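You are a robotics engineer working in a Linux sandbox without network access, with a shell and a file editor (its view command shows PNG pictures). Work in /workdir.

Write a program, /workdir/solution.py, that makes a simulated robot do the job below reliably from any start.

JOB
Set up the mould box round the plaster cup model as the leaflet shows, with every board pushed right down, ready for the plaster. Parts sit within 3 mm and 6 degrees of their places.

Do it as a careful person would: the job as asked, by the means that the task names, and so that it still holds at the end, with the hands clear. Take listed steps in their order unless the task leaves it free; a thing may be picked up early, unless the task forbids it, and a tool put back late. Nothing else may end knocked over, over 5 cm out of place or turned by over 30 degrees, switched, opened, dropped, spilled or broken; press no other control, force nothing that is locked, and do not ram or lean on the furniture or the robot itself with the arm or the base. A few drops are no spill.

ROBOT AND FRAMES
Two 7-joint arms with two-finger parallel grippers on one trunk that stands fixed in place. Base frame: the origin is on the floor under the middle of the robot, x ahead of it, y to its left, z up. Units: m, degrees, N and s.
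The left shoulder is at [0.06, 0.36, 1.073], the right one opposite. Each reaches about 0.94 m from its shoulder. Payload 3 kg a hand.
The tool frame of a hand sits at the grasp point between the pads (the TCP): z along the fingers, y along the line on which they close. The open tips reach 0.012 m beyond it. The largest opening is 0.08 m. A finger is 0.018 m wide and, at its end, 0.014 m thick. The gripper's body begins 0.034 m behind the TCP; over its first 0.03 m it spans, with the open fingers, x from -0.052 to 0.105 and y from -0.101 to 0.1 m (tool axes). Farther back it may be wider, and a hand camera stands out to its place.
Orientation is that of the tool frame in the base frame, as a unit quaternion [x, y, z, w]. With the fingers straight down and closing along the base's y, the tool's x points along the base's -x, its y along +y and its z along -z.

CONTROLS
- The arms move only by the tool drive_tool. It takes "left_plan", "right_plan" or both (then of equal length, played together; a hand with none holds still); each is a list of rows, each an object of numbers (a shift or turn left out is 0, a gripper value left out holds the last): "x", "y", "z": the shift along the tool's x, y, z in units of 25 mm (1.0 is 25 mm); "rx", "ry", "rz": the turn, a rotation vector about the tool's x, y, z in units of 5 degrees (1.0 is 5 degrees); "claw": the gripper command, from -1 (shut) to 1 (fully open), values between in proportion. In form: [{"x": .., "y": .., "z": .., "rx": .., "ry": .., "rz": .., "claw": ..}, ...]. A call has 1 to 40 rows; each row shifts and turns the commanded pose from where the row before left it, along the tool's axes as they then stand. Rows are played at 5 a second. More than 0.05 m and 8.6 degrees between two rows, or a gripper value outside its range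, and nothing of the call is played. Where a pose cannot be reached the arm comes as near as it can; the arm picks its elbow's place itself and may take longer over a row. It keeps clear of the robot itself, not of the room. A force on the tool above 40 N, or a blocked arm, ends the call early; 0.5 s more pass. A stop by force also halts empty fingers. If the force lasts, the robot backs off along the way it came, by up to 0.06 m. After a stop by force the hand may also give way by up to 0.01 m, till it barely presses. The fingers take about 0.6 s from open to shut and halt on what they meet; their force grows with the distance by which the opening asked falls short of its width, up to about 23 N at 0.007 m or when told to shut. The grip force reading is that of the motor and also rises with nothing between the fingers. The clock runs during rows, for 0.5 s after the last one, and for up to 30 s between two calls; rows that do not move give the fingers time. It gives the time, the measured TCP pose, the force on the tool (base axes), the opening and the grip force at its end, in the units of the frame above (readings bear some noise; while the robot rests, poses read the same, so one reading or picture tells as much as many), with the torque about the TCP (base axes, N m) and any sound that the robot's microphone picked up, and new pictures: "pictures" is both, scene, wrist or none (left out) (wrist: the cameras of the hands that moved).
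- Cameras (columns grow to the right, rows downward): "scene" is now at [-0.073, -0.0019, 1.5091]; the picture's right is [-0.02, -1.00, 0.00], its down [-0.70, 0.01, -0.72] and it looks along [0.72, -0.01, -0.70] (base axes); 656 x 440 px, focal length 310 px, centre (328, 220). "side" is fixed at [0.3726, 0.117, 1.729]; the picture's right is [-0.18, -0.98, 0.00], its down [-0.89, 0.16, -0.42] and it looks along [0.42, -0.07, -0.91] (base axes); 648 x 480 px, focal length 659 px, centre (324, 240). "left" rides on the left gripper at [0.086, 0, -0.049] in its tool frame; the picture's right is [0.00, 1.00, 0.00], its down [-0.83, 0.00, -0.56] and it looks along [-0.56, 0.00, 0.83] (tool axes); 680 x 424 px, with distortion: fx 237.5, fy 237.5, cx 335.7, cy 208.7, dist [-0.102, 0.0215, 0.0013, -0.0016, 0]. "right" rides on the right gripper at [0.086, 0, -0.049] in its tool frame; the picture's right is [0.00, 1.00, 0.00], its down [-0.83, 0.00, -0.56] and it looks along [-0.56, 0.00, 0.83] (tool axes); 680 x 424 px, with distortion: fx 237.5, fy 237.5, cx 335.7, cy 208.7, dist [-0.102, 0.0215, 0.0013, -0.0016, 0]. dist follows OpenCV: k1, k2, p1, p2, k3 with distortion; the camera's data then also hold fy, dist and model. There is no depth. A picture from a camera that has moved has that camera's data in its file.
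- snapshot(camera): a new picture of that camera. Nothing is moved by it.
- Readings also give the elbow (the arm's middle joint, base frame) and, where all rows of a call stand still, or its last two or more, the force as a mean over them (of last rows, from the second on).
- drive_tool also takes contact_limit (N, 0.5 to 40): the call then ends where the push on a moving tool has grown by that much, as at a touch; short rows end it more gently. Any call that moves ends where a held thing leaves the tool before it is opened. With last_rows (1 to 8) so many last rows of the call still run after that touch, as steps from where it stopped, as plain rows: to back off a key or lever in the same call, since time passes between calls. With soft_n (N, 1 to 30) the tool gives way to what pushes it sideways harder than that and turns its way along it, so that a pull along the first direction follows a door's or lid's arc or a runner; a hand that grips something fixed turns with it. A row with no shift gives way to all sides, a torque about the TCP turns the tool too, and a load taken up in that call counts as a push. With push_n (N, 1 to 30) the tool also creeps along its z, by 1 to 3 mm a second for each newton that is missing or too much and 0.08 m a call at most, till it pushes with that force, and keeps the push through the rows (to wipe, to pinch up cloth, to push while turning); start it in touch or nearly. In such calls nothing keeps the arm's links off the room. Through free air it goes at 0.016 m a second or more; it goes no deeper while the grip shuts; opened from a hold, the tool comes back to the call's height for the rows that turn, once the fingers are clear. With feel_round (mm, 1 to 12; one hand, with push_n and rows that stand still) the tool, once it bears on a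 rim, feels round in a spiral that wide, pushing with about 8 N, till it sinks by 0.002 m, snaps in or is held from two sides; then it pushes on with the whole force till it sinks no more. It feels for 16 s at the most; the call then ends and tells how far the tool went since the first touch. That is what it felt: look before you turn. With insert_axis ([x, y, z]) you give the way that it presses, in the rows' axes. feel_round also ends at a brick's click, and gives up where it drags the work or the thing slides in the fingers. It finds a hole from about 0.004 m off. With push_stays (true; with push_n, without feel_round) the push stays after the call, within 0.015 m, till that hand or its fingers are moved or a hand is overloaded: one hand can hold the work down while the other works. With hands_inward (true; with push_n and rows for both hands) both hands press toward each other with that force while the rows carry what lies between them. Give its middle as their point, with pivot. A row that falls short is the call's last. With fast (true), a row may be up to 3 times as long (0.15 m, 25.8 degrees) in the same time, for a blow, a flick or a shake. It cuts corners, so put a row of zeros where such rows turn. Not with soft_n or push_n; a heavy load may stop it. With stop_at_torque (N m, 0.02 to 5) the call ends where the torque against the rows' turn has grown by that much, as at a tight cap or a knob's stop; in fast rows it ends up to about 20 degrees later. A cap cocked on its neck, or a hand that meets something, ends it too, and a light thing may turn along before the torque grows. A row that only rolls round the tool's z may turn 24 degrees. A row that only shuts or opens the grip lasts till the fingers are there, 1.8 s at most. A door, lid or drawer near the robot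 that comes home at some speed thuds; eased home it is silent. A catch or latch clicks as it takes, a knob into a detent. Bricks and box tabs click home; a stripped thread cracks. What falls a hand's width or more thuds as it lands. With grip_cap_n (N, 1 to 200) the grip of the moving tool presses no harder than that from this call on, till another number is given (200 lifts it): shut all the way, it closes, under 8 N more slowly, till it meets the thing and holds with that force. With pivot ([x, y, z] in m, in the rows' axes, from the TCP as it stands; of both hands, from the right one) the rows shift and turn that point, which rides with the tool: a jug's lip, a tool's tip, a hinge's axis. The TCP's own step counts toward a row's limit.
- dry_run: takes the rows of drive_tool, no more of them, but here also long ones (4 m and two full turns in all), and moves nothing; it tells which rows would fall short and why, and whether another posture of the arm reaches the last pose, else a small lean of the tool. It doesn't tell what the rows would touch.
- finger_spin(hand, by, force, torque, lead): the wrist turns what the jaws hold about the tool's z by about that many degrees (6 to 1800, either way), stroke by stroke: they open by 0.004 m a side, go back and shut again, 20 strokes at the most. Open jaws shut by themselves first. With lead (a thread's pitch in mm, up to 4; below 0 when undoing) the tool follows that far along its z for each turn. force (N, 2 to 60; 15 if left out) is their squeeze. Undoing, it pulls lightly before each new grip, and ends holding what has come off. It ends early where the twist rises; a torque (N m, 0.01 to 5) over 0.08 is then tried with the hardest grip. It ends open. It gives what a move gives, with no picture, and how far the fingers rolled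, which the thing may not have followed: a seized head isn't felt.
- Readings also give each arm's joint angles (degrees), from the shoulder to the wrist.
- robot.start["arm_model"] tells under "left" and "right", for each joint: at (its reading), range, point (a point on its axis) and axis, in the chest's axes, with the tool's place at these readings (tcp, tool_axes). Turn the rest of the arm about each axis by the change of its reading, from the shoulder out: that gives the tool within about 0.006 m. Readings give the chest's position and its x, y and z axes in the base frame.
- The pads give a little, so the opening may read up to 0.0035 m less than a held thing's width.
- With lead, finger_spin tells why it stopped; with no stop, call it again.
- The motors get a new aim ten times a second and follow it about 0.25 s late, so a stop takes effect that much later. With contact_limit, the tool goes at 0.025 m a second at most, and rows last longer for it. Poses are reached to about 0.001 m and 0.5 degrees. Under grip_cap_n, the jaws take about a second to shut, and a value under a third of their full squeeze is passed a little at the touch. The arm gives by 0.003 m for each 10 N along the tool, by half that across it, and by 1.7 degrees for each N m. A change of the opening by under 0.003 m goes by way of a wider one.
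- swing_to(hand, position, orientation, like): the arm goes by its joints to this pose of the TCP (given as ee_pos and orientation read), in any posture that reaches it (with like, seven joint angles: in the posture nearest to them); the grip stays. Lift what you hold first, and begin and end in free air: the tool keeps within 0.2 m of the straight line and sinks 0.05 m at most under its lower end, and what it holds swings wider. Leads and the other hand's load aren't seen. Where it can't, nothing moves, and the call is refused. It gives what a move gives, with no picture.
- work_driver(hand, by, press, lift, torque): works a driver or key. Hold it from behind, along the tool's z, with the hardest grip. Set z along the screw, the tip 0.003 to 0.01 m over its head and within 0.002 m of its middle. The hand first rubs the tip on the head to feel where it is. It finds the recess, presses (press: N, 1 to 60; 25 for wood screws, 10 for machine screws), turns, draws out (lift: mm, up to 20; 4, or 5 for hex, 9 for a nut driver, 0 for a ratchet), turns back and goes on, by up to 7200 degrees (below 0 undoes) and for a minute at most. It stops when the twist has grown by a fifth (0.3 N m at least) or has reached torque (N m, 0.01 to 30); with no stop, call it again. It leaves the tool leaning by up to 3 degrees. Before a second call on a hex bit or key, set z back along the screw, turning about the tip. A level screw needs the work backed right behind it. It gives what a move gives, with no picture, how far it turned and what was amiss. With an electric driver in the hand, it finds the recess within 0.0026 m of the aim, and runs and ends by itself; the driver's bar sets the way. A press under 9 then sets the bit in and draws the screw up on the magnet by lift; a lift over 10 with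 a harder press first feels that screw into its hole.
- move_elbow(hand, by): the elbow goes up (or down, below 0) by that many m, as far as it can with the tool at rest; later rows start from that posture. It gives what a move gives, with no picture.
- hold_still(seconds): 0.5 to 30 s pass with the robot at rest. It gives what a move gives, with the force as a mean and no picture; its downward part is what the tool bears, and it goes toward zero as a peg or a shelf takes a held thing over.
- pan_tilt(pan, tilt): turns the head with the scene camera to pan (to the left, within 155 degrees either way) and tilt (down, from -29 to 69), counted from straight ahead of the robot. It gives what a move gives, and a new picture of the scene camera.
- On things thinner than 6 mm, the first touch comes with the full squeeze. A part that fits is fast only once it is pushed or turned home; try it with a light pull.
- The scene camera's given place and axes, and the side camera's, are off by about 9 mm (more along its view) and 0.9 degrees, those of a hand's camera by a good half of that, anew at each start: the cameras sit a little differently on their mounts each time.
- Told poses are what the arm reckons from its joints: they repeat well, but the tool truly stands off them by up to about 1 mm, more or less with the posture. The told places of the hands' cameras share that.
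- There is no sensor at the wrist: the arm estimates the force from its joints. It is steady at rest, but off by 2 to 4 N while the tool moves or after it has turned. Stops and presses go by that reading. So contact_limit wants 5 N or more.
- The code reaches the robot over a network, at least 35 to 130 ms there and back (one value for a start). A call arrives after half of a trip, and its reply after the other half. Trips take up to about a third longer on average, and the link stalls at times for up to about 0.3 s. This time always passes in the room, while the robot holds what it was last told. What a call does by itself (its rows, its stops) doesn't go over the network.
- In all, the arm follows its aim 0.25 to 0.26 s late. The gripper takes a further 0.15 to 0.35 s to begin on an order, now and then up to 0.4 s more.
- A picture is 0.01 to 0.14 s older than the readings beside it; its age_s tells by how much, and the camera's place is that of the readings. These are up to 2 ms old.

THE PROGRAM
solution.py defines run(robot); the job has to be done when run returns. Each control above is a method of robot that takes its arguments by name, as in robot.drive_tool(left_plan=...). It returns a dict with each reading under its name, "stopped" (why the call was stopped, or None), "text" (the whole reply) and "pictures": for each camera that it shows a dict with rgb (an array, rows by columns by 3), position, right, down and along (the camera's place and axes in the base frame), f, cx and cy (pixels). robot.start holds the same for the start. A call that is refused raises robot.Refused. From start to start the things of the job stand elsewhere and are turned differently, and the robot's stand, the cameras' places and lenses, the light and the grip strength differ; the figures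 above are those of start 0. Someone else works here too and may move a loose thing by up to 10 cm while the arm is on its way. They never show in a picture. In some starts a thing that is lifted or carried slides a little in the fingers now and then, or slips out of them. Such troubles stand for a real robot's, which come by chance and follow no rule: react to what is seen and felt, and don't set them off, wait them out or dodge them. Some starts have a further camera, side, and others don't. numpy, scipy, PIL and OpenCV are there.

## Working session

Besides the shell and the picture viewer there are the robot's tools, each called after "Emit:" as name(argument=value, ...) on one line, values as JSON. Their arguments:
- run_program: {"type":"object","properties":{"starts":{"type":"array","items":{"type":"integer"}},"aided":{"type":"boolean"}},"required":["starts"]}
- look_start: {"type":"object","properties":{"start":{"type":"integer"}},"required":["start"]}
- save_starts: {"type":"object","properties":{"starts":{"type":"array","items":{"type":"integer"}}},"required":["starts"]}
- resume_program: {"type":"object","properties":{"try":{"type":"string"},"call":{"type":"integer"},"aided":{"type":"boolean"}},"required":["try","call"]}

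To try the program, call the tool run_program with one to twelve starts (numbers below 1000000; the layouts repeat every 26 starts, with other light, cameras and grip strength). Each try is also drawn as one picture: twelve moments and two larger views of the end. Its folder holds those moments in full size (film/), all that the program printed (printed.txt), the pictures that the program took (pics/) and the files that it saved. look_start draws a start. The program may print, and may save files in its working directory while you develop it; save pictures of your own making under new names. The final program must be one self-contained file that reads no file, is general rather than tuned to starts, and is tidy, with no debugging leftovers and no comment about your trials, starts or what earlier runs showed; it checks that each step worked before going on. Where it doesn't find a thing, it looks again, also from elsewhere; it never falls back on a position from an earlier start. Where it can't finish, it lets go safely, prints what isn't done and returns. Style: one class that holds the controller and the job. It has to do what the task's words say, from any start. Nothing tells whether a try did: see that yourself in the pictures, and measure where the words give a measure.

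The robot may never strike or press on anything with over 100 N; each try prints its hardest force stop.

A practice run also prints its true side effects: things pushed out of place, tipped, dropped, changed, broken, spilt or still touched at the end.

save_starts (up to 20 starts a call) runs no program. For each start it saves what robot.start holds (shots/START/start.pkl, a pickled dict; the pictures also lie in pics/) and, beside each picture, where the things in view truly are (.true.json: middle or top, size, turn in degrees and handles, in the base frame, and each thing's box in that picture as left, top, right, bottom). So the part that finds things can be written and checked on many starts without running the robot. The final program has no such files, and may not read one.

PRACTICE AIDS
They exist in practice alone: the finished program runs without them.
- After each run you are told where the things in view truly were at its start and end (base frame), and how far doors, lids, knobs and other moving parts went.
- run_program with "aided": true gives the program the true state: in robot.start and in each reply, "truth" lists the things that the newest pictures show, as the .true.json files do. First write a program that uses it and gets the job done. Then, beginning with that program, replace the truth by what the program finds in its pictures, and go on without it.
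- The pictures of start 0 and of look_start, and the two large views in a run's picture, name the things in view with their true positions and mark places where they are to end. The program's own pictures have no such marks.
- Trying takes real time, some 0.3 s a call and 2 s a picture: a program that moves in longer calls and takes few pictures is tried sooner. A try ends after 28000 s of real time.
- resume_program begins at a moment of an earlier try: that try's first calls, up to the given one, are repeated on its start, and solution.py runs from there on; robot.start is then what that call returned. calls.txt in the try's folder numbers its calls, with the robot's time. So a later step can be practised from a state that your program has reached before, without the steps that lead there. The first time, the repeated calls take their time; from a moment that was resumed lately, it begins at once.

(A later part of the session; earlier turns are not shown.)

```bash
cd /workdir && cat src/d_find.py src/e_plan.py
```

```text
    # ------------------------------------------------------------------ the parts

    def things(self, but=None):
        """All that is known to stand on the table or the plate, as (kind, frame)."""
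        return [('spindle', self.plate @ pose((0.0, 0.0, PLATE_THICK)))] * (but != 'spindle') \
            + [(step.kind, self.plate @ step.seat) for step in self.steps if step.done and step is not but] \
            + [(part.kind, part.frame) for part in self.loose if part is not but]

    def solids(self, but=None):
        return [(frame, part_boxes(kind)) for kind, frame in self.things(but)]

    def spot_round(self, view, kind, floor=TABLE):
        """Frames on this floor at which the picture shows a patch of a round part's colour and outline."""
        material, rings = {'cup': 'brass', 'ring': 'black'}.get(kind, kind), CUP_PIN if kind == 'cup' else ROUND[kind]
        skin, eye = round_skin(rings, 24), self.eye(view)
        match, found = self.colour(view, material) * self.clear_pixels(view), []
        for level in (0.45, 0.65, 0.85, 0.25):
            for patch in cv2.findContours((match > level).astype(np.uint8), cv2.RETR_LIST, cv2.CHAIN_APPROX_NONE)[0]:
                moments = cv2.moments(patch)
                if moments['m00'] < 6:
                    continue
                ray = self.rays(view, [(moments['m10'] / moments['m00'], moments['m01'] / moments['m00'])])[0]
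                if ray[2] > -0.35:
                    continue
                middle = eye + ray * (floor + (rings[0][1] + rings[-1][1]) / 2 - eye[2]) / ray[2]
                frame = pose((middle[0], middle[1], floor))
                wanted = cv2.convexHull(self.project(view, apply(frame, skin)).astype(np.float32))
                hull = cv2.convexHull(patch.astype(np.float32))
                common = cv2.intersectConvexConvex(wanted, hull)[0]
                overlap = common / (cv2.contourArea(wanted) + cv2.contourArea(hull) - common)
                if overlap * moments['m00'] / cv2.contourArea(hull) > (0.33 if kind == 'cup' else 0.55) \
                        and all(gap(frame, other) > 0.006 for other in found) and self.plausible(view, kind, frame):
                    found.append(frame)
        return found

    def plausible(self, view, kind, frame):
        """Whether a patch isn't a drawing on the leaflet, and a brass pin has the cup's white top round it."""
        if self.leaflet is not None and apply(inverse(self.leaflet), frame[:3, 3])[0] > 0.0:
            return False
        if kind != 'cup':
            return True
        top = apply(frame, round_skin([(0.012, CUP_PIN[0][1])], 24))
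        return self.sample(view, top[None], self.colour(view, 'cup'))[0].mean() > 0.65

    def fit_part(self, views, kind, guess, but=None):
        """Fit a part that stands upright near the guess."""
        screens = self.solids(but) + [(self.plate, part_boxes('plate'))]
        if kind in ROUND:
            return self.fit(views, lambda n: shifted(guess, (*n, 0.0)), [shape_of(kind, screens)], (0.01, 0.01), (5, 3, 2))
        screens.append((guess, [((-RACK_HALF, -0.09, -RACK_FLOOR), (RACK_HALF, 0.09, RACK_HEIGHT - RACK_FLOOR))]))
        return self.fit(views, lambda n: shifted(guess, (*n[:2], 0.0)) @ pose(yaw=n[2]), [shape_of(kind, screens)],
                        (0.01, 0.01, 3.0), (7, 4, 2.5, 2))

    def filled(self, view, kind, frame, but=None):
        """The share of a part's top that shows its colour, if it stands at this frame; None if that can't be seen."""
        if kind in BOARD:
            height, cuts = BOARD[kind]
            points = np.array([(x, 0.0, height) for x in np.linspace(-0.075, 0.075, 31)
                               if all(abs(x - at) > GROOVE_WIDTH for at, depth in cuts if depth > 0)])
        else:
            radius, height = (CUP_PIN if kind == 'cup' else ROUND[kind])[-1]
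            points = round_skin([({'key': 0.005, 'cup': 0.0015}.get(kind, 0.7 * radius), height - 0.001)], 16)
        points = apply(frame, points)
        points = points[~hidden(self.eye(view), points, self.solids(but), 0.002)]
        if len(points) < 8:
            return None
        match, shown = self.sample(view, points[None], self.colour(view, shape_of(kind, []).material), self.clear_pixels(view))
        return match[shown > 0.99].mean() if (shown > 0.99).sum() >= 8 else None

    def spot_boards(self, views, kind, middle, span, floor=TABLE + RACK_FLOOR):
        """Frames of upright boards, found by the narrow top edge that the views agree on; the best first."""
        cell = 0.002
        level = self.grid(middle, span + BOARD_HALF, cell, floor + BOARD[kind][0])
        total, weight = 0.0, 1e-3
        for view in views:
            clear = self.clear_pixels(view)
            match, shown = self.sample(view, level, self.colour(view, kind if kind == 'bar' else kind + ' top') * clear, clear)
            total, weight = total + match, weight + shown
        top = (total / weight * (weight > min(1.5, len(views) - 0.5))).astype(np.float32) ** 2
        scores = []
        for yaw in range(0, 180, 3):
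            along, across, _ = np.abs(apply(pose(yaw=-yaw), self.grid((0, 0), 0.1, cell, 0.0))).transpose(2, 0, 1)
            inside = (along < BOARD_HALF) & (across < 0.004)
            around = (along < BOARD_HALF + 0.015) & (across < 0.02) & ((across > 0.008) | (along > BOARD_HALF + 0.003))
            scores.append(cv2.filter2D(top, -1, (inside / inside.sum() - 0.8 * around / around.sum()).astype(np.float32)))
        score, yaws, found = np.max(scores, 0), 3 * np.argmax(scores, 0), []
        while score.max() > 0.2 and len(found) < 4:
            at = np.unravel_index(score.argmax(), score.shape)
            found.append(pose((*level[at][:2], floor), yaws[at]))
            along, across, _ = np.abs(apply(inverse(found[-1]), level)).transpose(2, 0, 1)
            score[(along < 2 * BOARD_HALF) & (across < 0.025)] = 0.0
        return found

    def find_leaflet(self, views):
        """The leaflet's frame, from the marks on it that two views share: x points behind it, y along its foot."""
        sift, points = cv2.SIFT_create(), []
        marks = [sift.detectAndCompute(cv2.cvtColor(view.rgb, cv2.COLOR_RGB2GRAY), self.clear_pixels(view).astype(np.uint8))
                 for view in views]
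        for (first, (spots, looks)), (second, (others, like)) in combinations(zip(views, marks), 2):
            base = self.eye(second) - self.eye(first)
            if np.linalg.norm(base) < 0.05 or min(len(spots), len(others)) < 2:
                continue
            pairs = [a for a, b in cv2.BFMatcher().knnMatch(looks, like, k=2) if a.distance < 0.8 * b.distance]
            if not pairs:
                continue
            one = self.rays(first, [spots[pair.queryIdx].pt for pair in pairs])
            two = self.rays(second, [others[pair.trainIdx].pt for pair in pairs])
            normal = np.cross(one, two)
            size = np.maximum(np.linalg.norm(normal, axis=1), 1e-6)
            depth = (np.cross(base, two) * normal).sum(1) / size ** 2
            good = (np.abs(normal @ base) / size < 0.002) & (size > 0.12) & (depth > 0.05)
            points += list((self.eye(first) + depth[:, None] * one)[good])
        points = np.reshape(points, (-1, 3)) - (*self.plate[:2, 3], TABLE)
        points = points[(points[:, 2] > 0.04) & (points[:, 2] < LEAFLET_HEIGHT) & (np.hypot(*points[:, :2].T) < 0.45)]
        best = (12, None)
        for yaw, lean in product(range(0, 360, 2), np.tan(np.radians(np.arange(10, 41, 3)))):
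            foot = points @ (heading(yaw) - (0, 0, lean))
            counts = np.convolve(np.histogram(foot, np.arange(0.08, 0.4, 0.004))[0], (1, 1), 'valid')
            if counts.max() > best[0]:
                best = (counts.max(), pose((*self.plate[:2, 3], TABLE), yaw) @ pose((0.084 + 0.004 * counts.argmax(), 0, 0), 0.0,
                                                                                  np.degrees(np.arctan(lean))))
        return best[1]

    def find_round(self, views, kind):
        """The round parts of a kind that several views agree on, the surest first."""
        spots = [(number, frame) for number, view in enumerate(views) for frame in self.spot_round(view, kind)]
        found = []
        while spots:
            groups = [[spot for spot in spots if gap(spot[1], frame) < 0.005] for _, frame in spots]
            group = max(groups, key=len)
            eyes = np.array([self.eye(views[number]) for number, _ in group])
            spots = [spot for spot in spots if gap(spot[1], group[0][1]) > 0.012]
            if np.ptp(eyes, axis=0).max() > 0.06:
                fit = self.fit_part([views[number] for number, _ in group], kind, group[0][1])
                if fit.share > 0.6 and np.abs(apply(inverse(self.plate), fit.frame[:3, 3])[:2]).max() > PLATE_HALF:
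                    found.append(fit.frame)
        return found

    def find_clutter(self, views):
        """Points over those spots of the table that no view shows bare and no known thing accounts for."""
        level = self.grid(self.plate[:3, 3], 0.42, 0.004, TABLE)
        bodies = [apply(frame, part_skin(kind)) for kind, frame in self.things() + [('plate', self.plate)]]
        bare, covered = 0.0, 0.0
        for view in views:
            clear = cv2.erode(self.clear_pixels(view, bodies), np.ones((7, 7)), borderValue=0)
            table, shown = self.sample(view, level, self.colour(view, 'table'), clear)
            bare, covered = bare + (shown > 0.99) * table, covered + (shown > 0.99) * (1.0 - table)
        taken = cv2.morphologyEx(((covered > 0.7) & (bare < 0.5 + 0.15 * covered)).astype(np.uint8), cv2.MORPH_OPEN, np.ones((2, 2)))
        points = level[taken > 0] + (0.0, 0.0, RACK_HEIGHT)
        if self.leaflet is not None:
            points = points[apply(inverse(self.leaflet), points)[:, 0] < 0.0]
        return points

    def take_stock(self, views):
        """Note every loose part, and all else that is in the way, from these views. Returns the kinds that are short."""
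        wanted = Counter(step.kind for step in self.steps if not step.done)
        self.loose = []
        for kind, count in wanted.items():
            frames = self.spot_boards(views, kind, self.plate[:3, 3], 0.4) if kind in BOARD else self.find_round(views, kind)
            frames = [frame for frame in frames if np.abs(apply(inverse(self.plate), frame[:3, 3])[:2]).max() > PLATE_HALF]
            self.loose += [Record(kind=kind, frame=frame) for frame in frames[:count]]
        for part in [part for part in self.loose if part.kind in BOARD]:
            fit = self.fit_part(views, part.kind, part.frame, part)
            part.frame, part.share = fit.frame, fit.share
        self.loose = [part for part in self.loose if part.kind not in BOARD or part.share > 0.35]
        slot = box_skin((-RACK_HALF, -RACK_PITCH / 2, RACK_HEIGHT - RACK_FLOOR - 0.001), (RACK_HALF, RACK_PITCH / 2, RACK_HEIGHT - RACK_FLOOR))
        self.clutter = np.vstack([self.find_clutter(views)] + [apply(part.frame, slot) for part in self.loose if part.kind in BOARD])
        return wanted - Counter(part.kind for part in self.loose)

    def locate(self, view, part):
        """Where a part that was last seen close by stands now, or None."""
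        def guesses():
            yield part.frame
            if part.kind in ROUND:
                yield from self.spot_round(view, part.kind)
            else:
                for frame in self.spot_boards([view], part.kind, part.frame[:3, 3], 0.02, part.frame[2, 3]):
                    yield frame @ pose(yaw=180.0 * (abs(wrap(yaw_of(frame) - yaw_of(part.frame))) > 90))

        for guess in guesses():
            if gap(guess, part.frame) < 0.012:
                fit = self.fit_part([view], part.kind, guess, part)
                if fit.share > 0.65 and fit.count > 20 and (self.filled(view, part.kind, fit.frame, part) or 0.0) > 0.5:
                    return fit.frame
        return None

    def fit_held(self, view):
        """Fit the part that the hand holds. Its frame is returned in the base frame."""
        kind, grip = self.load.kind, self.load.grip
        base, screens = view.tool @ inverse(grip), self.solids() + [(self.plate, part_boxes('plate'))]
        if kind in ROUND:
            return self.fit([view], lambda n: base @ pose((*n, 0.0)), [shape_of('cup body' if kind == 'cup' else kind, screens)],
                            (0.004, 0.0007), (8, 4, 2))
        pivot = pose(grip[:3, 3])
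        return self.fit([view], lambda n: base @ pivot @ nudge(n) @ inverse(pivot), [shape_of(kind, screens)],
                        (0.003, 0.0005, 0.003, 0.005, 0.04, 0.005), (10, 6, 3, 2))

    def in_place(self, view, step):
        """Whether the picture shows a step's part in its seat."""
        seat = self.plate @ step.seat
        screens = self.solids(step) + [(self.plate, part_boxes('plate'))]
        fit = self.fit([view], lambda n: shifted(seat, (*n, 0.0)), [shape_of(step.kind, screens)], (0.003, 0.003), (5, 3, 2))
        filled = self.filled(view, step.kind, fit.frame, step)
        self.note('in place', step.kind, fit.numbers, fit.share, fit.count, filled)
        return fit.share > 0.5 and gap(fit.frame, seat) < 0.0025 and (filled or 0.0) > 0.4

    # ------------------------------------------------------------------ planning

    def obstacles(self, but=None, slide=0.0):
        """Points on everything that a hand must keep off, with the plate slid by so much."""
        here, self.plate = self.plate, shifted(self.plate, slide)
        clouds = [self.clutter] + [apply(frame, part_skin(kind)) for kind, frame in self.things(but) + [('plate', self.plate)]]
        self.plate = here
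        if self.leaflet is not None:
            clouds.append(apply(self.leaflet, box_skin((-0.004, -0.5, 0.0), (-0.003, 0.5, LEAFLET_HEIGHT + 0.04), 0.012)))
        return np.vstack(clouds)

    @staticmethod
    def clearance(frame, boxes, cloud, enough=0.02):
        """How far these boxes, carried by the frame, stay from the points; counted up to enough."""
        points = apply(inverse(frame), cloud)
        low, high = np.min(boxes, (0, 1)) - enough, np.max(boxes, (0, 1)) + enough
        return min(enough, distance(points[((points > low) & (points < high)).all(1)], boxes))

    def strain(self, hand, frame):
        """How awkward a pose is for the arm; infinite if it is out of reach."""
        slack, turn = self.slack(hand, frame), abs(self.wrist_turn(hand, frame) - TURN_MIDDLE[hand])
        if slack < 0.005 or turn > TURN_RANGE:
            return np.inf
        return 2.0 * ramp(slack, 0.025, 0.005) ** 2 + 0.3 * (turn / TURN_RANGE) ** 2

    def best_pose(self, hand, frames, opening, cloud):
        """(cost, pose) for the pose among these that is easiest on the arm and clearest for the hand."""
        best = (np.inf, None)
        for strain, frame in sorted(((self.strain(hand, frame), frame) for frame in frames), key=lambda pair: pair[0]):
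            if strain >= best[0]:
                break
            if any(hand == who and np.allclose(frame, where, atol=0.02) for who, where in self.refused):
                continue
            tips = apply(frame, corners(*finger_boxes(opening)[0]))[:, 2].min()
            fingers = self.clearance(frame, finger_boxes(opening), cloud[cloud[:, 2] > tips - 0.001])
            body = min([self.clearance(frame, body_boxes(), cloud)]
                       + [apply(frame, corners(*box))[:, 2].min() - TABLE for box in body_boxes()])
            if fingers > 0.001 and body > 0.003:
                cost = strain + 3.0 * ramp(fingers, 0.006, 0.001) + 3.0 * ramp(body, 0.015, 0.003)
                best = min(best, (cost, frame), key=lambda pair: pair[0])
        return best

    def plan(self, kind, source, target, but, turning=True):
        """The best way to take a thing from one frame to another in one grip, or None."""
        if kind in BOARD:
            grips = [(0.04 * abs(tilt) + 15.0 * abs(along), grip_pose(kind, tilt, along))
                     for tilt, along in product((0, 10, -10, 18, -20, -30, -40), GRIP_ALONG[kind])]
        else:
            grips = [(0.04 * abs(tilt), grip_pose(kind, tilt)) for tilt in (0, 10, -10, 18, -20, -28, -36, -45, -55)]
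        yaws = (0.0, 180.0) if kind in BOARD else np.arange(0.0, 360.0, 15.0)
        cloud = self.obstacles(but)
        clouds = [cloud, cloud if turning else self.obstacles(but, target[:3, 3] - source[:3, 3])]
        near = [cloud[np.linalg.norm(cloud[:, :2] - end[:2, 3], axis=1) < 0.3] for cloud, end in zip(clouds, (source, target))]
        best = Record(cost=np.inf)
        for (cost, grip), hand in product(sorted(grips, key=lambda pair: pair[0]), HANDS):
            cost += 0.2 * (hand != self.active)
            room = self.clearance(grip, body_boxes(), part_skin(kind.split()[0]))
            cost += 2.0 * ramp(room, 0.012, 0.002) * (kind in BOARD)
            if cost >= best.cost or room < 0.001:
                continue
            poses = [[end @ pose(yaw=yaw) @ grip for yaw in yaws] for end in (source, target)]
            if min(self.strain(hand, frame) for frame in poses[1]) == np.inf:
                continue
            pick_cost, pick = self.best_pose(hand, poses[0], self.wide(kind), near[0])
            if cost + pick_cost >= best.cost:
                continue
            if not turning:
                poses[1] = [shifted(pick, target[:3, 3] - source[:3, 3])]
            place_cost, place = self.best_pose(hand, poses[1], self.wide(kind), near[1])
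            if cost + pick_cost + place_cost < best.cost:
                best = Record(cost=cost + pick_cost + place_cost, hand=hand, grip=grip, pick=pick, place=place)
        return best if best.cost < np.inf else None

    @staticmethod
    def wide(kind):
        """The opening with which the fingers go round a thing."""
        return HOLD[kind][0] + 0.012

    def free_slides(self):
        """The straight slides on the table that the plate can make without touching anything."""
        cell = 0.003
        level = self.grid(self.plate[:3, 3], 0.39, cell, 0.0)
        cloud = np.vstack([self.clutter] + [apply(part.frame, part_skin(part.kind)) for part in self.loose])
        taken = np.zeros(level.shape[:2], np.uint8)
        column, row = ((cloud[:, :2] - level[0, 0, :2]) / cell).round().astype(int).T
        inside = (np.minimum(row, column) >= 0) & (np.maximum(row, column) < len(taken))
        taken[row[inside], column[inside]] = 1
        square = np.abs(apply(pose(yaw=-yaw_of(self.plate)), self.grid((0, 0), 0.132, cell, 0.0))).max(-1) < PLATE_HALF
        blocked = cv2.dilate(taken, square.astype(np.uint8))
        room = (distance_transform_edt(1 - blocked) - distance_transform_edt(blocked)) * cell
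        slides = self.grid((0, 0), 0.24, 0.006, 0.0).reshape(-1, 3)
        ways = np.linspace(0, 1, 40)[:, None, None] * slides
        rooms = map_coordinates(room, (ways[..., 1] / cell + len(room) // 2, ways[..., 0] / cell + len(room) // 2), order=1)
        return slides[(rooms >= np.minimum(0.009, rooms[0] - 0.0005 + 0.1 * np.linalg.norm(ways, axis=-1))).all(0)]

    def slide_nearer(self, step):
        """The slide that brings the places for this step and its like within easy reach, or None if none is worth it."""
        def alike(kind):
            return kind == step.kind or (kind in BOARD and step.kind in BOARD)

        store = np.mean([part.frame[:3, 3] for part in self.loose if alike(part.kind)], axis=0)
        shoulder = min(self.shoulder.values(), key=lambda place: np.linalg.norm(place - store))
        seats = np.array([(self.plate @ other.seat)[:3, 3] for other in self.steps if alike(other.kind) and not other.done])
        slides = np.vstack([np.zeros(3), self.free_slides()])
        far = np.linalg.norm((seats[:, None] + slides - shoulder)[..., :2], axis=-1).max(0)
        cost = np.maximum(far, EASY_REACH) + 0.15 * np.linalg.norm(slides, axis=1)
        return slides[cost.argmin()] if cost[0] - cost.min() > 0.012 else None

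    def choose(self, step):
        """The plan and the loose part that suit this step best; (None, None) if there is no way."""
        plans = [(self.plan(step.kind, part.frame, self.plate @ step.seat, part), part)
                 for part in self.loose if part.kind == step.kind]
        return min((pair for pair in plans if pair[0]), key=lambda pair: pair[0].cost, default=(None, None))

    def slide_clear(self, step, cost):
        """A short slide of the plate after which this step is much easier than at this cost, or None."""
        here, best = self.plate, (cost - 1.0, None)
        slides = [slide for slide in self.free_slides() if np.allclose(wrap(slide, 0.024), 0.0) and slide.any()]
        for slide in sorted(slides, key=np.linalg.norm)[:60]:
            if 15.0 * np.linalg.norm(slide) + 1.0 >= best[0]:
                break
            self.plate = shifted(here, slide)
            plan, _ = self.choose(step)
            if plan is not None and plan.cost + 15.0 * np.linalg.norm(slide) < best[0]:
                best = (plan.cost + 15.0 * np.linalg.norm(slide), slide)
        self.plate = here
        return best[1]

    def plan_slide(self, slide):
        """How to draw the plate along: by its spindle, or by the cup once that is on."""
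        cup = [step for step in self.steps if step.kind == 'cup' and step.done]
        kind, seat, but = ('cup top', cup[0].seat, cup[0]) if cup else ('spindle', pose((0.0, 0.0, PLATE_THICK)), 'spindle')
        handle = self.plate @ seat
        return kind, self.plan(kind, handle, shifted(handle, slide), but, turning=False)
```

```bash
cd /workdir && cat src/f_job.py dev/tail.py dev/final_tail.py
```

```text
    # ------------------------------------------------------------------ getting ready

    def note(self, *words):
        pass

    def take_over(self, hand):
        """Make room for this hand by parking the other."""
        if hand != self.active:
            self.park(HANDS[1 - HANDS.index(hand)])
            self.active = hand

    def view_from(self, hand, frame):
        self.go(hand, self.within_reach(hand, frame), rest=2)
        return self.look(hand)

    def rise(self, hand):
        self.take_over(hand)
        here = self.aim[hand]
        if here[2, 3] < HIGH - 0.02:
            self.go(hand, self.within_reach(hand, raised(here, HIGH - here[2, 3]), 0.005), opening=OPEN)

    def find_plate(self):
        """Find the plate roughly with the head's camera, looking about if need be."""
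        self.plate = self.spot_plate(self.make_view('scene', self.robot.start['pictures']['scene']))
        for pan in (0, 35, -35, 70, -70):
            if self.plate is not None:
                break
            for hand in HANDS:
                self.park(hand)
            self.plate = self.spot_plate(self.make_view('scene', self.call('pan_tilt', pan=pan, tilt=45)['pictures']['scene']))
        return self.plate is not None

    def set_up_camera(self, hand):
        """Calibrate a hand's camera on the plate."""
        self.rise(hand)
        side = np.sign(self.shoulder[hand][1])
        for attempt in range(4):
            x, y, _ = self.plate[:3, 3]
            views = [self.view_from(hand, hand_pose((x - 0.08 - 0.04 * attempt, y, HIGH - 0.02), -10 * side))]
            self.white[hand] = self.measure_white(views[0], (x, y))
            self.plate = self.search_plate(views[0], self.plate, 0.14, np.arange(-45, 45, 3))
            x, y, _ = self.plate[:3, 3]
            ahead = self.azimuth(hand, (x, y)) + 20 * side
            for z, yaw, tilt in ((0.88, 60, 0), (0.88, -60, 0), (0.87, 0, 18), (0.89, 0, -14)):
                views.append(self.view_from(hand, hand_pose((x, y, z), ahead + yaw, tilt)))
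            good = self.calibrate(views)
            self.note('calibrated', hand, good, self.plate[:3, 3], yaw_of(self.plate))
            if good:
                return True
            self.rise(hand)
        return False

    def get_ready(self):
        """Set up both hand cameras, take stock, and turn the plate's frame to face the leaflet."""
        if not self.find_plate():
            raise Stuck('the casting plate was not found')
        for hand in HANDS[::-1]:
            if not self.set_up_camera(hand):
                raise Stuck(f'the {hand} hand cannot see the plate clearly')
        self.middle = self.plate[:3, 3]
        self.survey(self.active)
        ahead = np.degrees(np.arctan2(self.middle[1], self.middle[0])) if self.leaflet is None else yaw_of(self.leaflet)
        self.plate = self.plate @ pose(yaw=90.0 * round((ahead - yaw_of(self.plate)) / 90.0))

    def survey(self, hand):
        """Look over the table from above until every part that is still wanted has been found."""
        self.rise(hand)
        side, views = np.sign(self.shoulder[hand][1]), []
        for scale, yaw in ((1.0, 0), (0.6, -50), (1.5, 40)):
            for x, y in ((-0.10, 0.17), (-0.27, 0.08), (-0.27, -0.10), (-0.10, -0.19), (-0.02, 0.0)):
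                spot = self.middle + (scale * x, scale * y * side, 0.0)
                views.append(self.view_from(hand, hand_pose((*spot[:2], HIGH - 0.01), side * yaw, -8)))
            self.follow_plate(views[-1])
            if self.leaflet is None:
                self.leaflet = self.find_leaflet(views[-5:])
            short = self.take_stock(views)
            self.note('survey', dict(short), self.plate[:2, 3])
            if not short:
                return True
        return False

    # ------------------------------------------------------------------ handling

    def travel(self, hand, goal, opening=None):
        """Go to a pose by the lowest way that keeps the hand and its load clear of everything."""
        self.take_over(hand)
        start, cloud = self.aim[hand], self.obstacles()
        bodies = [(np.eye(4), finger_boxes(max(self.opening(hand), opening or 0.0)) + body_boxes())]
        if self.load is not None:
            bodies.append((inverse(self.load.grip), part_boxes(self.load.kind)))
        for height in np.arange(max(start[2, 3], goal[2, 3]), HIGH + 0.1, 0.015):
            up, over = (raised(end, height - end[2, 3]) for end in (start, goal))
            path = [self.within_reach(hand, frame, 0.004) for frame in [up] + self.between(hand, up, over, 0.035)]
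            if all(self.clearance(frame @ offset, boxes, cloud) > 0.014 for frame in path for offset, boxes in bodies):
                break
        return self.go(hand, path[0], *path, path[-1], goal, opening=opening, rest=2, step=0.036)

    def grasp(self, hand, kind, goal):
        """Go straight down round a thing and shut the fingers. Returns whether they hold its width."""
        self.settle(hand, raised(goal, self.aim[hand][2, 3] - goal[2, 3]), tries=1)
        stopped = self.move(hand, goal, step=0.02, contact_limit=8.0)
        if not stopped:
            self.settle(hand, goal, tries=1)
            self.set_fingers(hand, 0.0)
        self.note('grasp', kind, bool(stopped), self.miss(hand, goal)[0], self.opening(hand))
        return not stopped and self.holds(hand, kind)

    def holds(self, hand, kind):
        return -0.0045 < self.opening(hand) - HOLD[kind][0] < 0.0015

    def let_go(self, hand, kind, lift=HOVER):
        self.set_fingers(hand, self.wide(kind))
        self.aim[hand] = self.tool(hand)
        self.go(hand, self.within_reach(hand, raised(self.aim[hand], lift), 0.003), step=0.02, rest=2)

    def slide_plate(self, slide):
        """Draw the plate over the table."""
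        before = self.plate
        kind, plan = self.plan_slide(slide)
        self.note('slide', kind, slide, plan and (plan.hand, float(plan.cost)))
        if plan is None:
            return
        hand = plan.hand
        self.travel(hand, raised(plan.pick, HOVER + 0.02), self.wide(kind))
        if not self.follow_plate(self.look(hand)) or gap(self.plate, before) > 0.006:
            self.survey(hand)
            return
        goal = shifted(plan.pick, self.plate[:3, 3] - before[:3, 3])
        if self.grasp(hand, kind, goal):
            self.move(hand, shifted(goal, slide), step=0.012, rest=2)
            self.note('slid', self.force(hand))
            self.plate = shifted(self.plate, (self.tool(hand)[:3, 3] - goal[:3, 3]) * (1, 1, 0))
        self.let_go(hand, kind)
        if not self.follow_plate(self.look(hand)):
            self.survey(hand)

    def pick(self, plan, part):
        """Take up a part. Returns whether it is in the hand."""
        hand, kind = plan.hand, part.kind
        turn = inverse(part.frame) @ plan.pick @ inverse(plan.grip)
        heights = [HOVER] if kind in BOARD else [OVER_ALL - TABLE, HOVER]
        for height in heights:
            goal = raised(part.frame @ turn @ plan.grip, height)
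            if not self.travel(hand, self.within_reach(hand, goal, 0.004), self.wide(kind)):
                self.refused.append((hand, plan.pick))
                return False
            view, before = self.look(hand), self.plate
            found = self.locate(view, part)
            self.note('hover', kind, None if found is None else found[:3, 3] - part.frame[:3, 3])
            if found is None:
                return False
            part.frame = found
        frame = part.frame @ turn
        if not self.grasp(hand, kind, frame @ plan.grip):
            self.let_go(hand, kind)
            return False
        held = inverse(self.tool(hand)) @ frame
        held = pose((held[0, 3], 0.0, held[2, 3]), 0.0, np.degrees(np.arctan2(held[0, 2], held[2, 2])))
        self.loose = [other for other in self.loose if other is not part]
        self.load = Record(kind=kind, hand=hand, grip=inverse(held), part=part, taken=self.tool(hand))
        fit = self.fit_held(self.look(hand))
        self.load.mark = fit.numbers
        self.note('taken', fit.numbers, fit.share)
        self.move(hand, raised(self.aim[hand], 0.03), step=0.012)
        return True

    def check_load(self, view):
        """Whether the part still sits in the fingers where it is thought to; a board's small shifts are followed."""
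        load = self.load
        if not self.holds(load.hand, load.kind):
            self.note('LOST', self.opening(load.hand))
            return False
        fit = self.fit_held(view)
        self.note('held', fit.numbers, fit.share, self.opening(load.hand))
        if load.kind in ROUND:
            return fit.share > 0.45 and abs(fit.numbers[0] - load.mark[0]) < 0.0015
        if fit.share > 0.65:
            load.grip = inverse(fit.frame) @ view.tool
        return fit.share > 0.65

    def put_back(self):
        """Set the load down where it was taken, if it is still in the fingers."""
        load = self.load
        if self.opening(load.hand) > 0.004:
            self.travel(load.hand, raised(load.taken, 0.04))
            self.settle(load.hand, raised(load.taken, 0.04))
            self.look(load.hand)
            self.move(load.hand, raised(load.taken, -0.002), step=0.003, contact_limit=6.0)
            self.note('put back', self.miss(load.hand, load.taken)[0])
            self.look(load.hand)
        self.let_go(load.hand, load.kind)
        self.load = None
        self.look(load.hand)

    def place_pose(self, step):
        """How the load is to be turned in its seat for the easiest pose of the hand, or None if there is none."""
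        load, seat = self.load, self.plate @ step.seat
        turns = [pose(yaw=yaw) for yaw in ((0.0, 180.0) if load.kind in BOARD else np.arange(0.0, 360.0, 15.0))]
        _, frame = self.best_pose(load.hand, [seat @ turn @ load.grip for turn in turns], self.wide(load.kind), self.obstacles())
        return None if frame is None else inverse(seat) @ frame @ inverse(load.grip)

    def sight(self):
        """Look at the load and the plate under it. Returns whether both are known now."""
        load = self.load
        view, before = self.look(load.hand), self.plate
        if not self.check_load(view):
            return False
        seen = self.follow_plate(view, [(view.tool @ inverse(load.grip), part_boxes(load.kind))])
        self.note('plate', seen, self.plate[:3, 3] - before[:3, 3], float(yaw_of(self.plate) - yaw_of(before)))
        return True

    def put(self, plan, step):
        """Carry the load to its seat and push it in. Returns whether it is down."""
        load, hand = self.load, plan.hand
        turn = inverse(self.plate @ step.seat) @ plan.place @ inverse(plan.grip)

        def goal(height, hop=(0.0, 0.0)):
            return raised(self.plate @ step.seat @ turn @ pose((*hop, 0.0)) @ load.grip, height)

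        for _ in range(3):
            before, seat = self.plate, self.plate @ step.seat
            over = goal(max(step.depth + 0.02, OVER_ALL - 0.04 - seat[2, 3]))
            if not self.travel(hand, self.within_reach(hand, over, 0.004)) or not self.sight():
                return False
            if gap(self.plate, before) < 0.005:
                break
            turn = self.place_pose(step)
            if turn is None:
                return False
        height = step.depth + 0.006
        self.go(hand, goal(height), step=0.02, rest=2)
        for number, hop in enumerate(HOPS):
            if not self.sight():
                return False
            self.move(hand, goal(height, hop))
            self.settle(hand, goal(height, hop))
            before = self.miss(hand, goal(height, hop))
            stopped = self.move(hand, goal(-0.004, hop), step=0.003, contact_limit=10.0 if load.kind in ROUND else 18.0)
            short = -self.miss(hand, goal(0.0))[0][2]
            self.note('PUSH', number, bool(stopped), float(short), 'before', *before, 'after', self.miss(hand, goal(0.0, hop))[0][:2], self.force(hand))
            if short < 0.002:
                self.aim[hand] = self.tool(hand)
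                self.check_load(self.look(hand))
                return True
            height = short + 0.005
            self.move(hand, goal(height, hop), step=0.005, rest=2)
        self.move(hand, goal(step.depth + 0.01), step=0.005)
        return False

    def press(self, hand, kind, top):
        """Push a board right down with the shut fingertips. Returns how far its top is above where it should be."""
        self.set_fingers(hand, 0.0)
        self.move(hand, raised(top, 0.006), step=0.02)
        self.move(hand, raised(top, -0.008), step=0.002, contact_limit=20.0)
        proud = -self.miss(hand, top)[0][2]
        self.note('pressed', float(proud), self.force(hand))
        self.aim[hand] = self.tool(hand)
        self.move(hand, raised(self.aim[hand], 0.01), step=0.005, rest=0)
        self.go(hand, self.within_reach(hand, raised(self.aim[hand], HOVER - 0.02), 0.003), step=0.02, rest=2, opening=0.03)
        return proud

    def make_room(self, step):
        """The plan and the part for a step, after sliding the plate if that makes it easier."""
        group = 'board' if step.kind in BOARD else step.kind
        slide = None if group in self.cramped else self.slide_nearer(step)
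        if slide is not None:
            self.slide_plate(slide)
        plan, part = self.choose(step)
        if plan is None or plan.cost > 4.0:
            slide = self.slide_clear(step, plan.cost if plan else np.inf)
            if slide is not None:
                self.cramped.add(group)
                self.slide_plate(slide)
                plan, part = self.choose(step)
        return plan, part

    def attempt(self, step):
        """One go at a step. Returns whether its part is now in place."""
        if not any(part.kind == step.kind for part in self.loose):
            return False
        plan, part = self.make_room(step)
        self.note('STEP', step.kind, plan and (plan.hand, float(plan.cost), plan.grip[:3, 3], float(np.degrees(np.arcsin(plan.grip[0, 2])))))
        if plan is None or not self.pick(plan, part):
            return False
        if not self.put(plan, step):
            self.put_back()
            return False
        hand, down = plan.hand, self.tool(plan.hand)
        self.load = None
        step.done = True
        if step.kind in BOARD:
            self.let_go(hand, step.kind, 0.03)
            rise = (self.plate @ step.seat)[2, 3] + BOARD[step.kind][0] - apply(down, corners(*finger_boxes(0.0)[0]))[:, 2].min()
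            self.press(hand, step.kind, raised(down, rise))
        else:
            self.let_go(hand, step.kind)
        view = self.look(hand)
        self.follow_plate(view)
        self.note('verified', self.in_place(view, step))
        return True

    def run(self):
        try:
            self.get_ready()
            for step in self.steps:
                for _ in range(5):
                    if self.attempt(step):
                        break
                    self.survey(self.active)
                else:
                    raise Stuck(f'the {step.kind} could not be put in place')
        except Stuck as trouble:
            print('Not finished:', trouble)
        for hand in HANDS:
            self.park(hand)


import copy, pickle, time, traceback
np.set_printoptions(precision=4, suppress=True, linewidth=200)


class Logged(MouldBox):
    def __init__(self, robot):
        self.log, self.lines, self.count = [], [], 0
        super().__init__(robot)

    def state(self):
        return copy.deepcopy({k: v for k, v in vars(self).items() if k not in ('robot', 'log', 'lines', 'reading', 'clutter')})

    def call(self, control, **arguments):
        self.count += 1
        reply = super().call(control, **arguments)
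        heard = [line for line in reply['text'].split('\n') if 'sound' in line or 'hear' in line]
        if reply.get('stopped') or heard:
            self.note('  !', control, (reply.get('stopped') or '')[:90], *heard)
        return reply

    def look(self, camera):
        view = super().look(camera)
        kept = copy.copy(view)
        kept.colours = {}
        self.log.append(dict(view=kept, call=self.count, state=self.state(), clutter=self.clutter, truth=self.reading.get('truth')))
        self.lines.append('      [view %d call %d]' % (len(self.log) - 1, self.count))
        return view

    def note(self, *words):
        self.lines.append('%4d %6.1f ' % (self.count, self.reading['time']) + ' '.join('%.4f' % w if isinstance(w, float) else str(w) for w in words).replace('array', ''))


def run(robot):
    job = Logged(robot)
    try:
        job.run()
    except Exception:
        print(traceback.format_exc()[-700:])
    pickle.dump(dict(start=dict(robot.start), log=job.log, end=job.state()), open('log.pkl', 'wb'))
    open('notes.txt', 'w').write('\n'.join(job.lines) + '\n')


def run(robot):
    MouldBox(robot).run()
```

```bash
cd /workdir && ls && ls tries 2>/dev/null | tail; cat dev/off.py dev/vw.py dev/pushes.py; ls dev
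```

```text
__pycache__
build.sh
dev
pics
runs
shots
solution.py
src
start0
summ.py
import os, sys, pickle, json, glob, time
os.system('cat /workdir/src/*.py > /tmp/prog.py')
sys.path.insert(0, '/tmp')
from prog import *
np.set_printoptions(precision=4, suppress=True, linewidth=160)
STARTS = [0, 1, 4, 8, 11, 12, 14, 18, 20, 21, 22, 24]
def load(s, run='007'):
    log = pickle.load(open(f'/workdir/runs/{run}_start{s}/log.pkl', 'rb'))
    for v in log['views']: v.colours = {}
    m = MouldBox(Record(start=log['start']))
    return m, log
def truth(s):
    out = {}
    for f in glob.glob(f'/workdir/shots/{s%26}/pics/*.true.json'):
        for t in json.load(open(f))['things']:
            out[(t['name'], tuple(t['centre']))] = t
    return [t for t in out.values() if 'foot_top_z' in t]
def draw(m, view, pts, col=(255, 0, 255), img=None, sc=2):
    if img is None: img = cv2.resize(view.rgb, None, fx=sc, fy=sc, interpolation=cv2.INTER_CUBIC)
    for p in m.project(view, pts):
        q = (p + 0.5) * sc - 0.5
        if abs(q).max() < 1e4: cv2.circle(img, (int(round(q[0])), int(round(q[1]))), 1, col, -1)
    return img
def save(name, imgs, cols=2):
    h = max(i.shape[0] for i in imgs); w = max(i.shape[1] for i in imgs)
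    W = np.zeros((h * ((len(imgs) + cols - 1) // cols), w * cols, 3), np.uint8)
    for k, i in enumerate(imgs):
        if i.ndim == 2: i = np.repeat((np.clip(i, 0, 1) * 255).astype(np.uint8)[..., None], 3, 2)
        W[(k // cols) * h:(k // cols) * h + i.shape[0], (k % cols) * w:(k % cols) * w + i.shape[1]] = i
    cv2.imwrite(name, W[..., ::-1])
def loadcal(s):
    m, log = load(s)
    c = pickle.load(open('/workdir/dev/cal.pkl', 'rb'))[s]
    m.mount, m.white, m.plate = c['mount'], c['white'], c['plate']['left']
    return m, log

NAME = {'key': 'mould key', 'collar': 'pouring collar', 'cup': 'plaster cup model', 'ring': 'foot ring', 'pale': 'pale cottle board', 'dark': 'dark cottle board', 'bar': 'bridge bar'}
def true_parts(s):
    return [Record(kind=k, frame=pose((*t['centre'][:2], t['foot_top_z'][0]), t['yaw'] if k in BOARD else 0), seat=None) for k, n in NAME.items() for t in truth(s) if t['name'] == n]
class Log:
    def __init__(self, run, s):
        d = pickle.load(open(f'/workdir/runs/{int(run):03d}_start{s}/log.pkl', 'rb'))
        self.d, self.log, self.start = d, d['log'], d['start']
    def at(self, i):
        import copy
        e = self.log[i]; m = MouldBox(Record(start=self.start))
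        vars(m).update(copy.deepcopy(e['state'])); m.clutter = e['clutter']
        v = copy.copy(e['view']); v.colours = {}
        if v.tool is not None:
            h = v.camera
            m.reading[h + '_ee_pos'] = v.tool[:3, 3]; m.reading[h + '_orientation'] = Rotation.from_matrix(v.tool[:3, :3]).as_quat(); m.reading[h + '_opening'] = v.opening
        return m, v
def label(im, text):
    im = np.ascontiguousarray(im); cv2.putText(im, str(text), (4, 16), cv2.FONT_HERSHEY_SIMPLEX, 0.55, (255, 0, 255), 1, cv2.LINE_AA); return im
def overlay(m, v, kind, frame, solids=(), sc=4, pad=14, reach=2, shapes=None, box=None):
    P = []; im = cv2.resize(v.rgb, None, fx=sc, fy=sc, interpolation=cv2.INTER_CUBIC)
    im = (255 * (im / 255.0) ** 0.7).astype(np.uint8)
    for sh, mat in shapes or [(shape_of(kind, []).edges, shape_of(kind, []).material)]:
        p, tg, o = sh(apply(inverse(frame), m.eye(v))); R = frame[:3, :3].T
        seen, good, px, nrm = m.find_edges(v, (apply(frame, p), tg @ R, o @ R), list(solids), reach, mat)
        mp = m.project(v, apply(frame, p)); P.append(mp[seen])
        for q, col in [(q, (255, 0, 255)) for q in mp[seen]] + [(q, (0, 255, 0)) for q in px[good]]:
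            cv2.circle(im, tuple(((q + .5) * sc - .5).round().astype(int).tolist()), 1, col, -1)
    P = np.vstack(P); lo = np.maximum(P.min(0) - pad, 0).astype(int) * sc; hi = (P.max(0) + pad).astype(int) * sc
    if box: lo, hi = np.array(box[:2]) * sc, np.array(box[2:]) * sc
    return im[lo[1]:hi[1], lo[0]:hi[0]]
# usage: vw.py run start cols scale idx[@l,t,r,b]...
from off import *
L = Log(sys.argv[1], sys.argv[2]); ims = []
for a in sys.argv[5:]:
    i, _, box = a.partition('@'); im = L.log[int(i)]['view'].rgb
    if box: l, t, r, b = map(int, box.split(',')); im = im[t:b, l:r]
    sc = float(sys.argv[4]); ims.append(label(cv2.resize(im, None, fx=sc, fy=sc, interpolation=cv2.INTER_CUBIC if sc > 1 else cv2.INTER_AREA), i))
save('/tmp/m.png', ims, int(sys.argv[3]))
import sys,glob,re
for d in sorted(glob.glob(f'/workdir/runs/{int(sys.argv[1]):03d}_start*'), key=lambda d:int(d.split('start')[1])):
    out=[]
    for l in open(d+'/notes.txt'):
        w=l.split()
        if len(w)<3 or w[0]=='[view': continue
        if w[2]=='STEP': out.append(' '+w[3][:3]+('-' if w[4]=='None' else ''))
        elif w[2]=='PUSH': out.append(',%.0f'%(1000*float(w[5])) if float(w[5])>.002 else '.')
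        elif w[2]=='put': out.append('<BACK>')
        elif w[2]=='survey': out.append('<S%s>'%('' if w[3]=='{}' else '!'))
        elif w[2]=='LOST': out.append('<LOST>')
        elif 'left the tool' in l: out.append('<LEFT>')
        elif 'passed its limit' in l: out.append('<40N>')
        elif w[2]=='hover' and w[4]=='None': out.append('<noHover>')
        elif w[2]=='verified' and w[3]=='False': out.append('<UNVER>')
        elif w[2]=='slide': out.append(' ~')
        elif w[2].isupper() and w[2].isalpha(): out.append('<%s>'%w[2])
    print(d.split('start')[1], ''.join(out))
ba0.py
base.py
cal.pkl
ex1.py
ex2.py
ex3.py
ex4.py
final_tail.py
mkcal.py
mont.py
off.py
pushes.py
survey1.py
t1.py
t10.py
t11.py
t12.py
t13.py
t14.py
t15.py
t16.py
t17.py
t18.py
t2.py
t3.py
t4.py
t5.py
t6.py
t7.py
t8.py
t9.py
tail.py
vis0.py
vw.py
```

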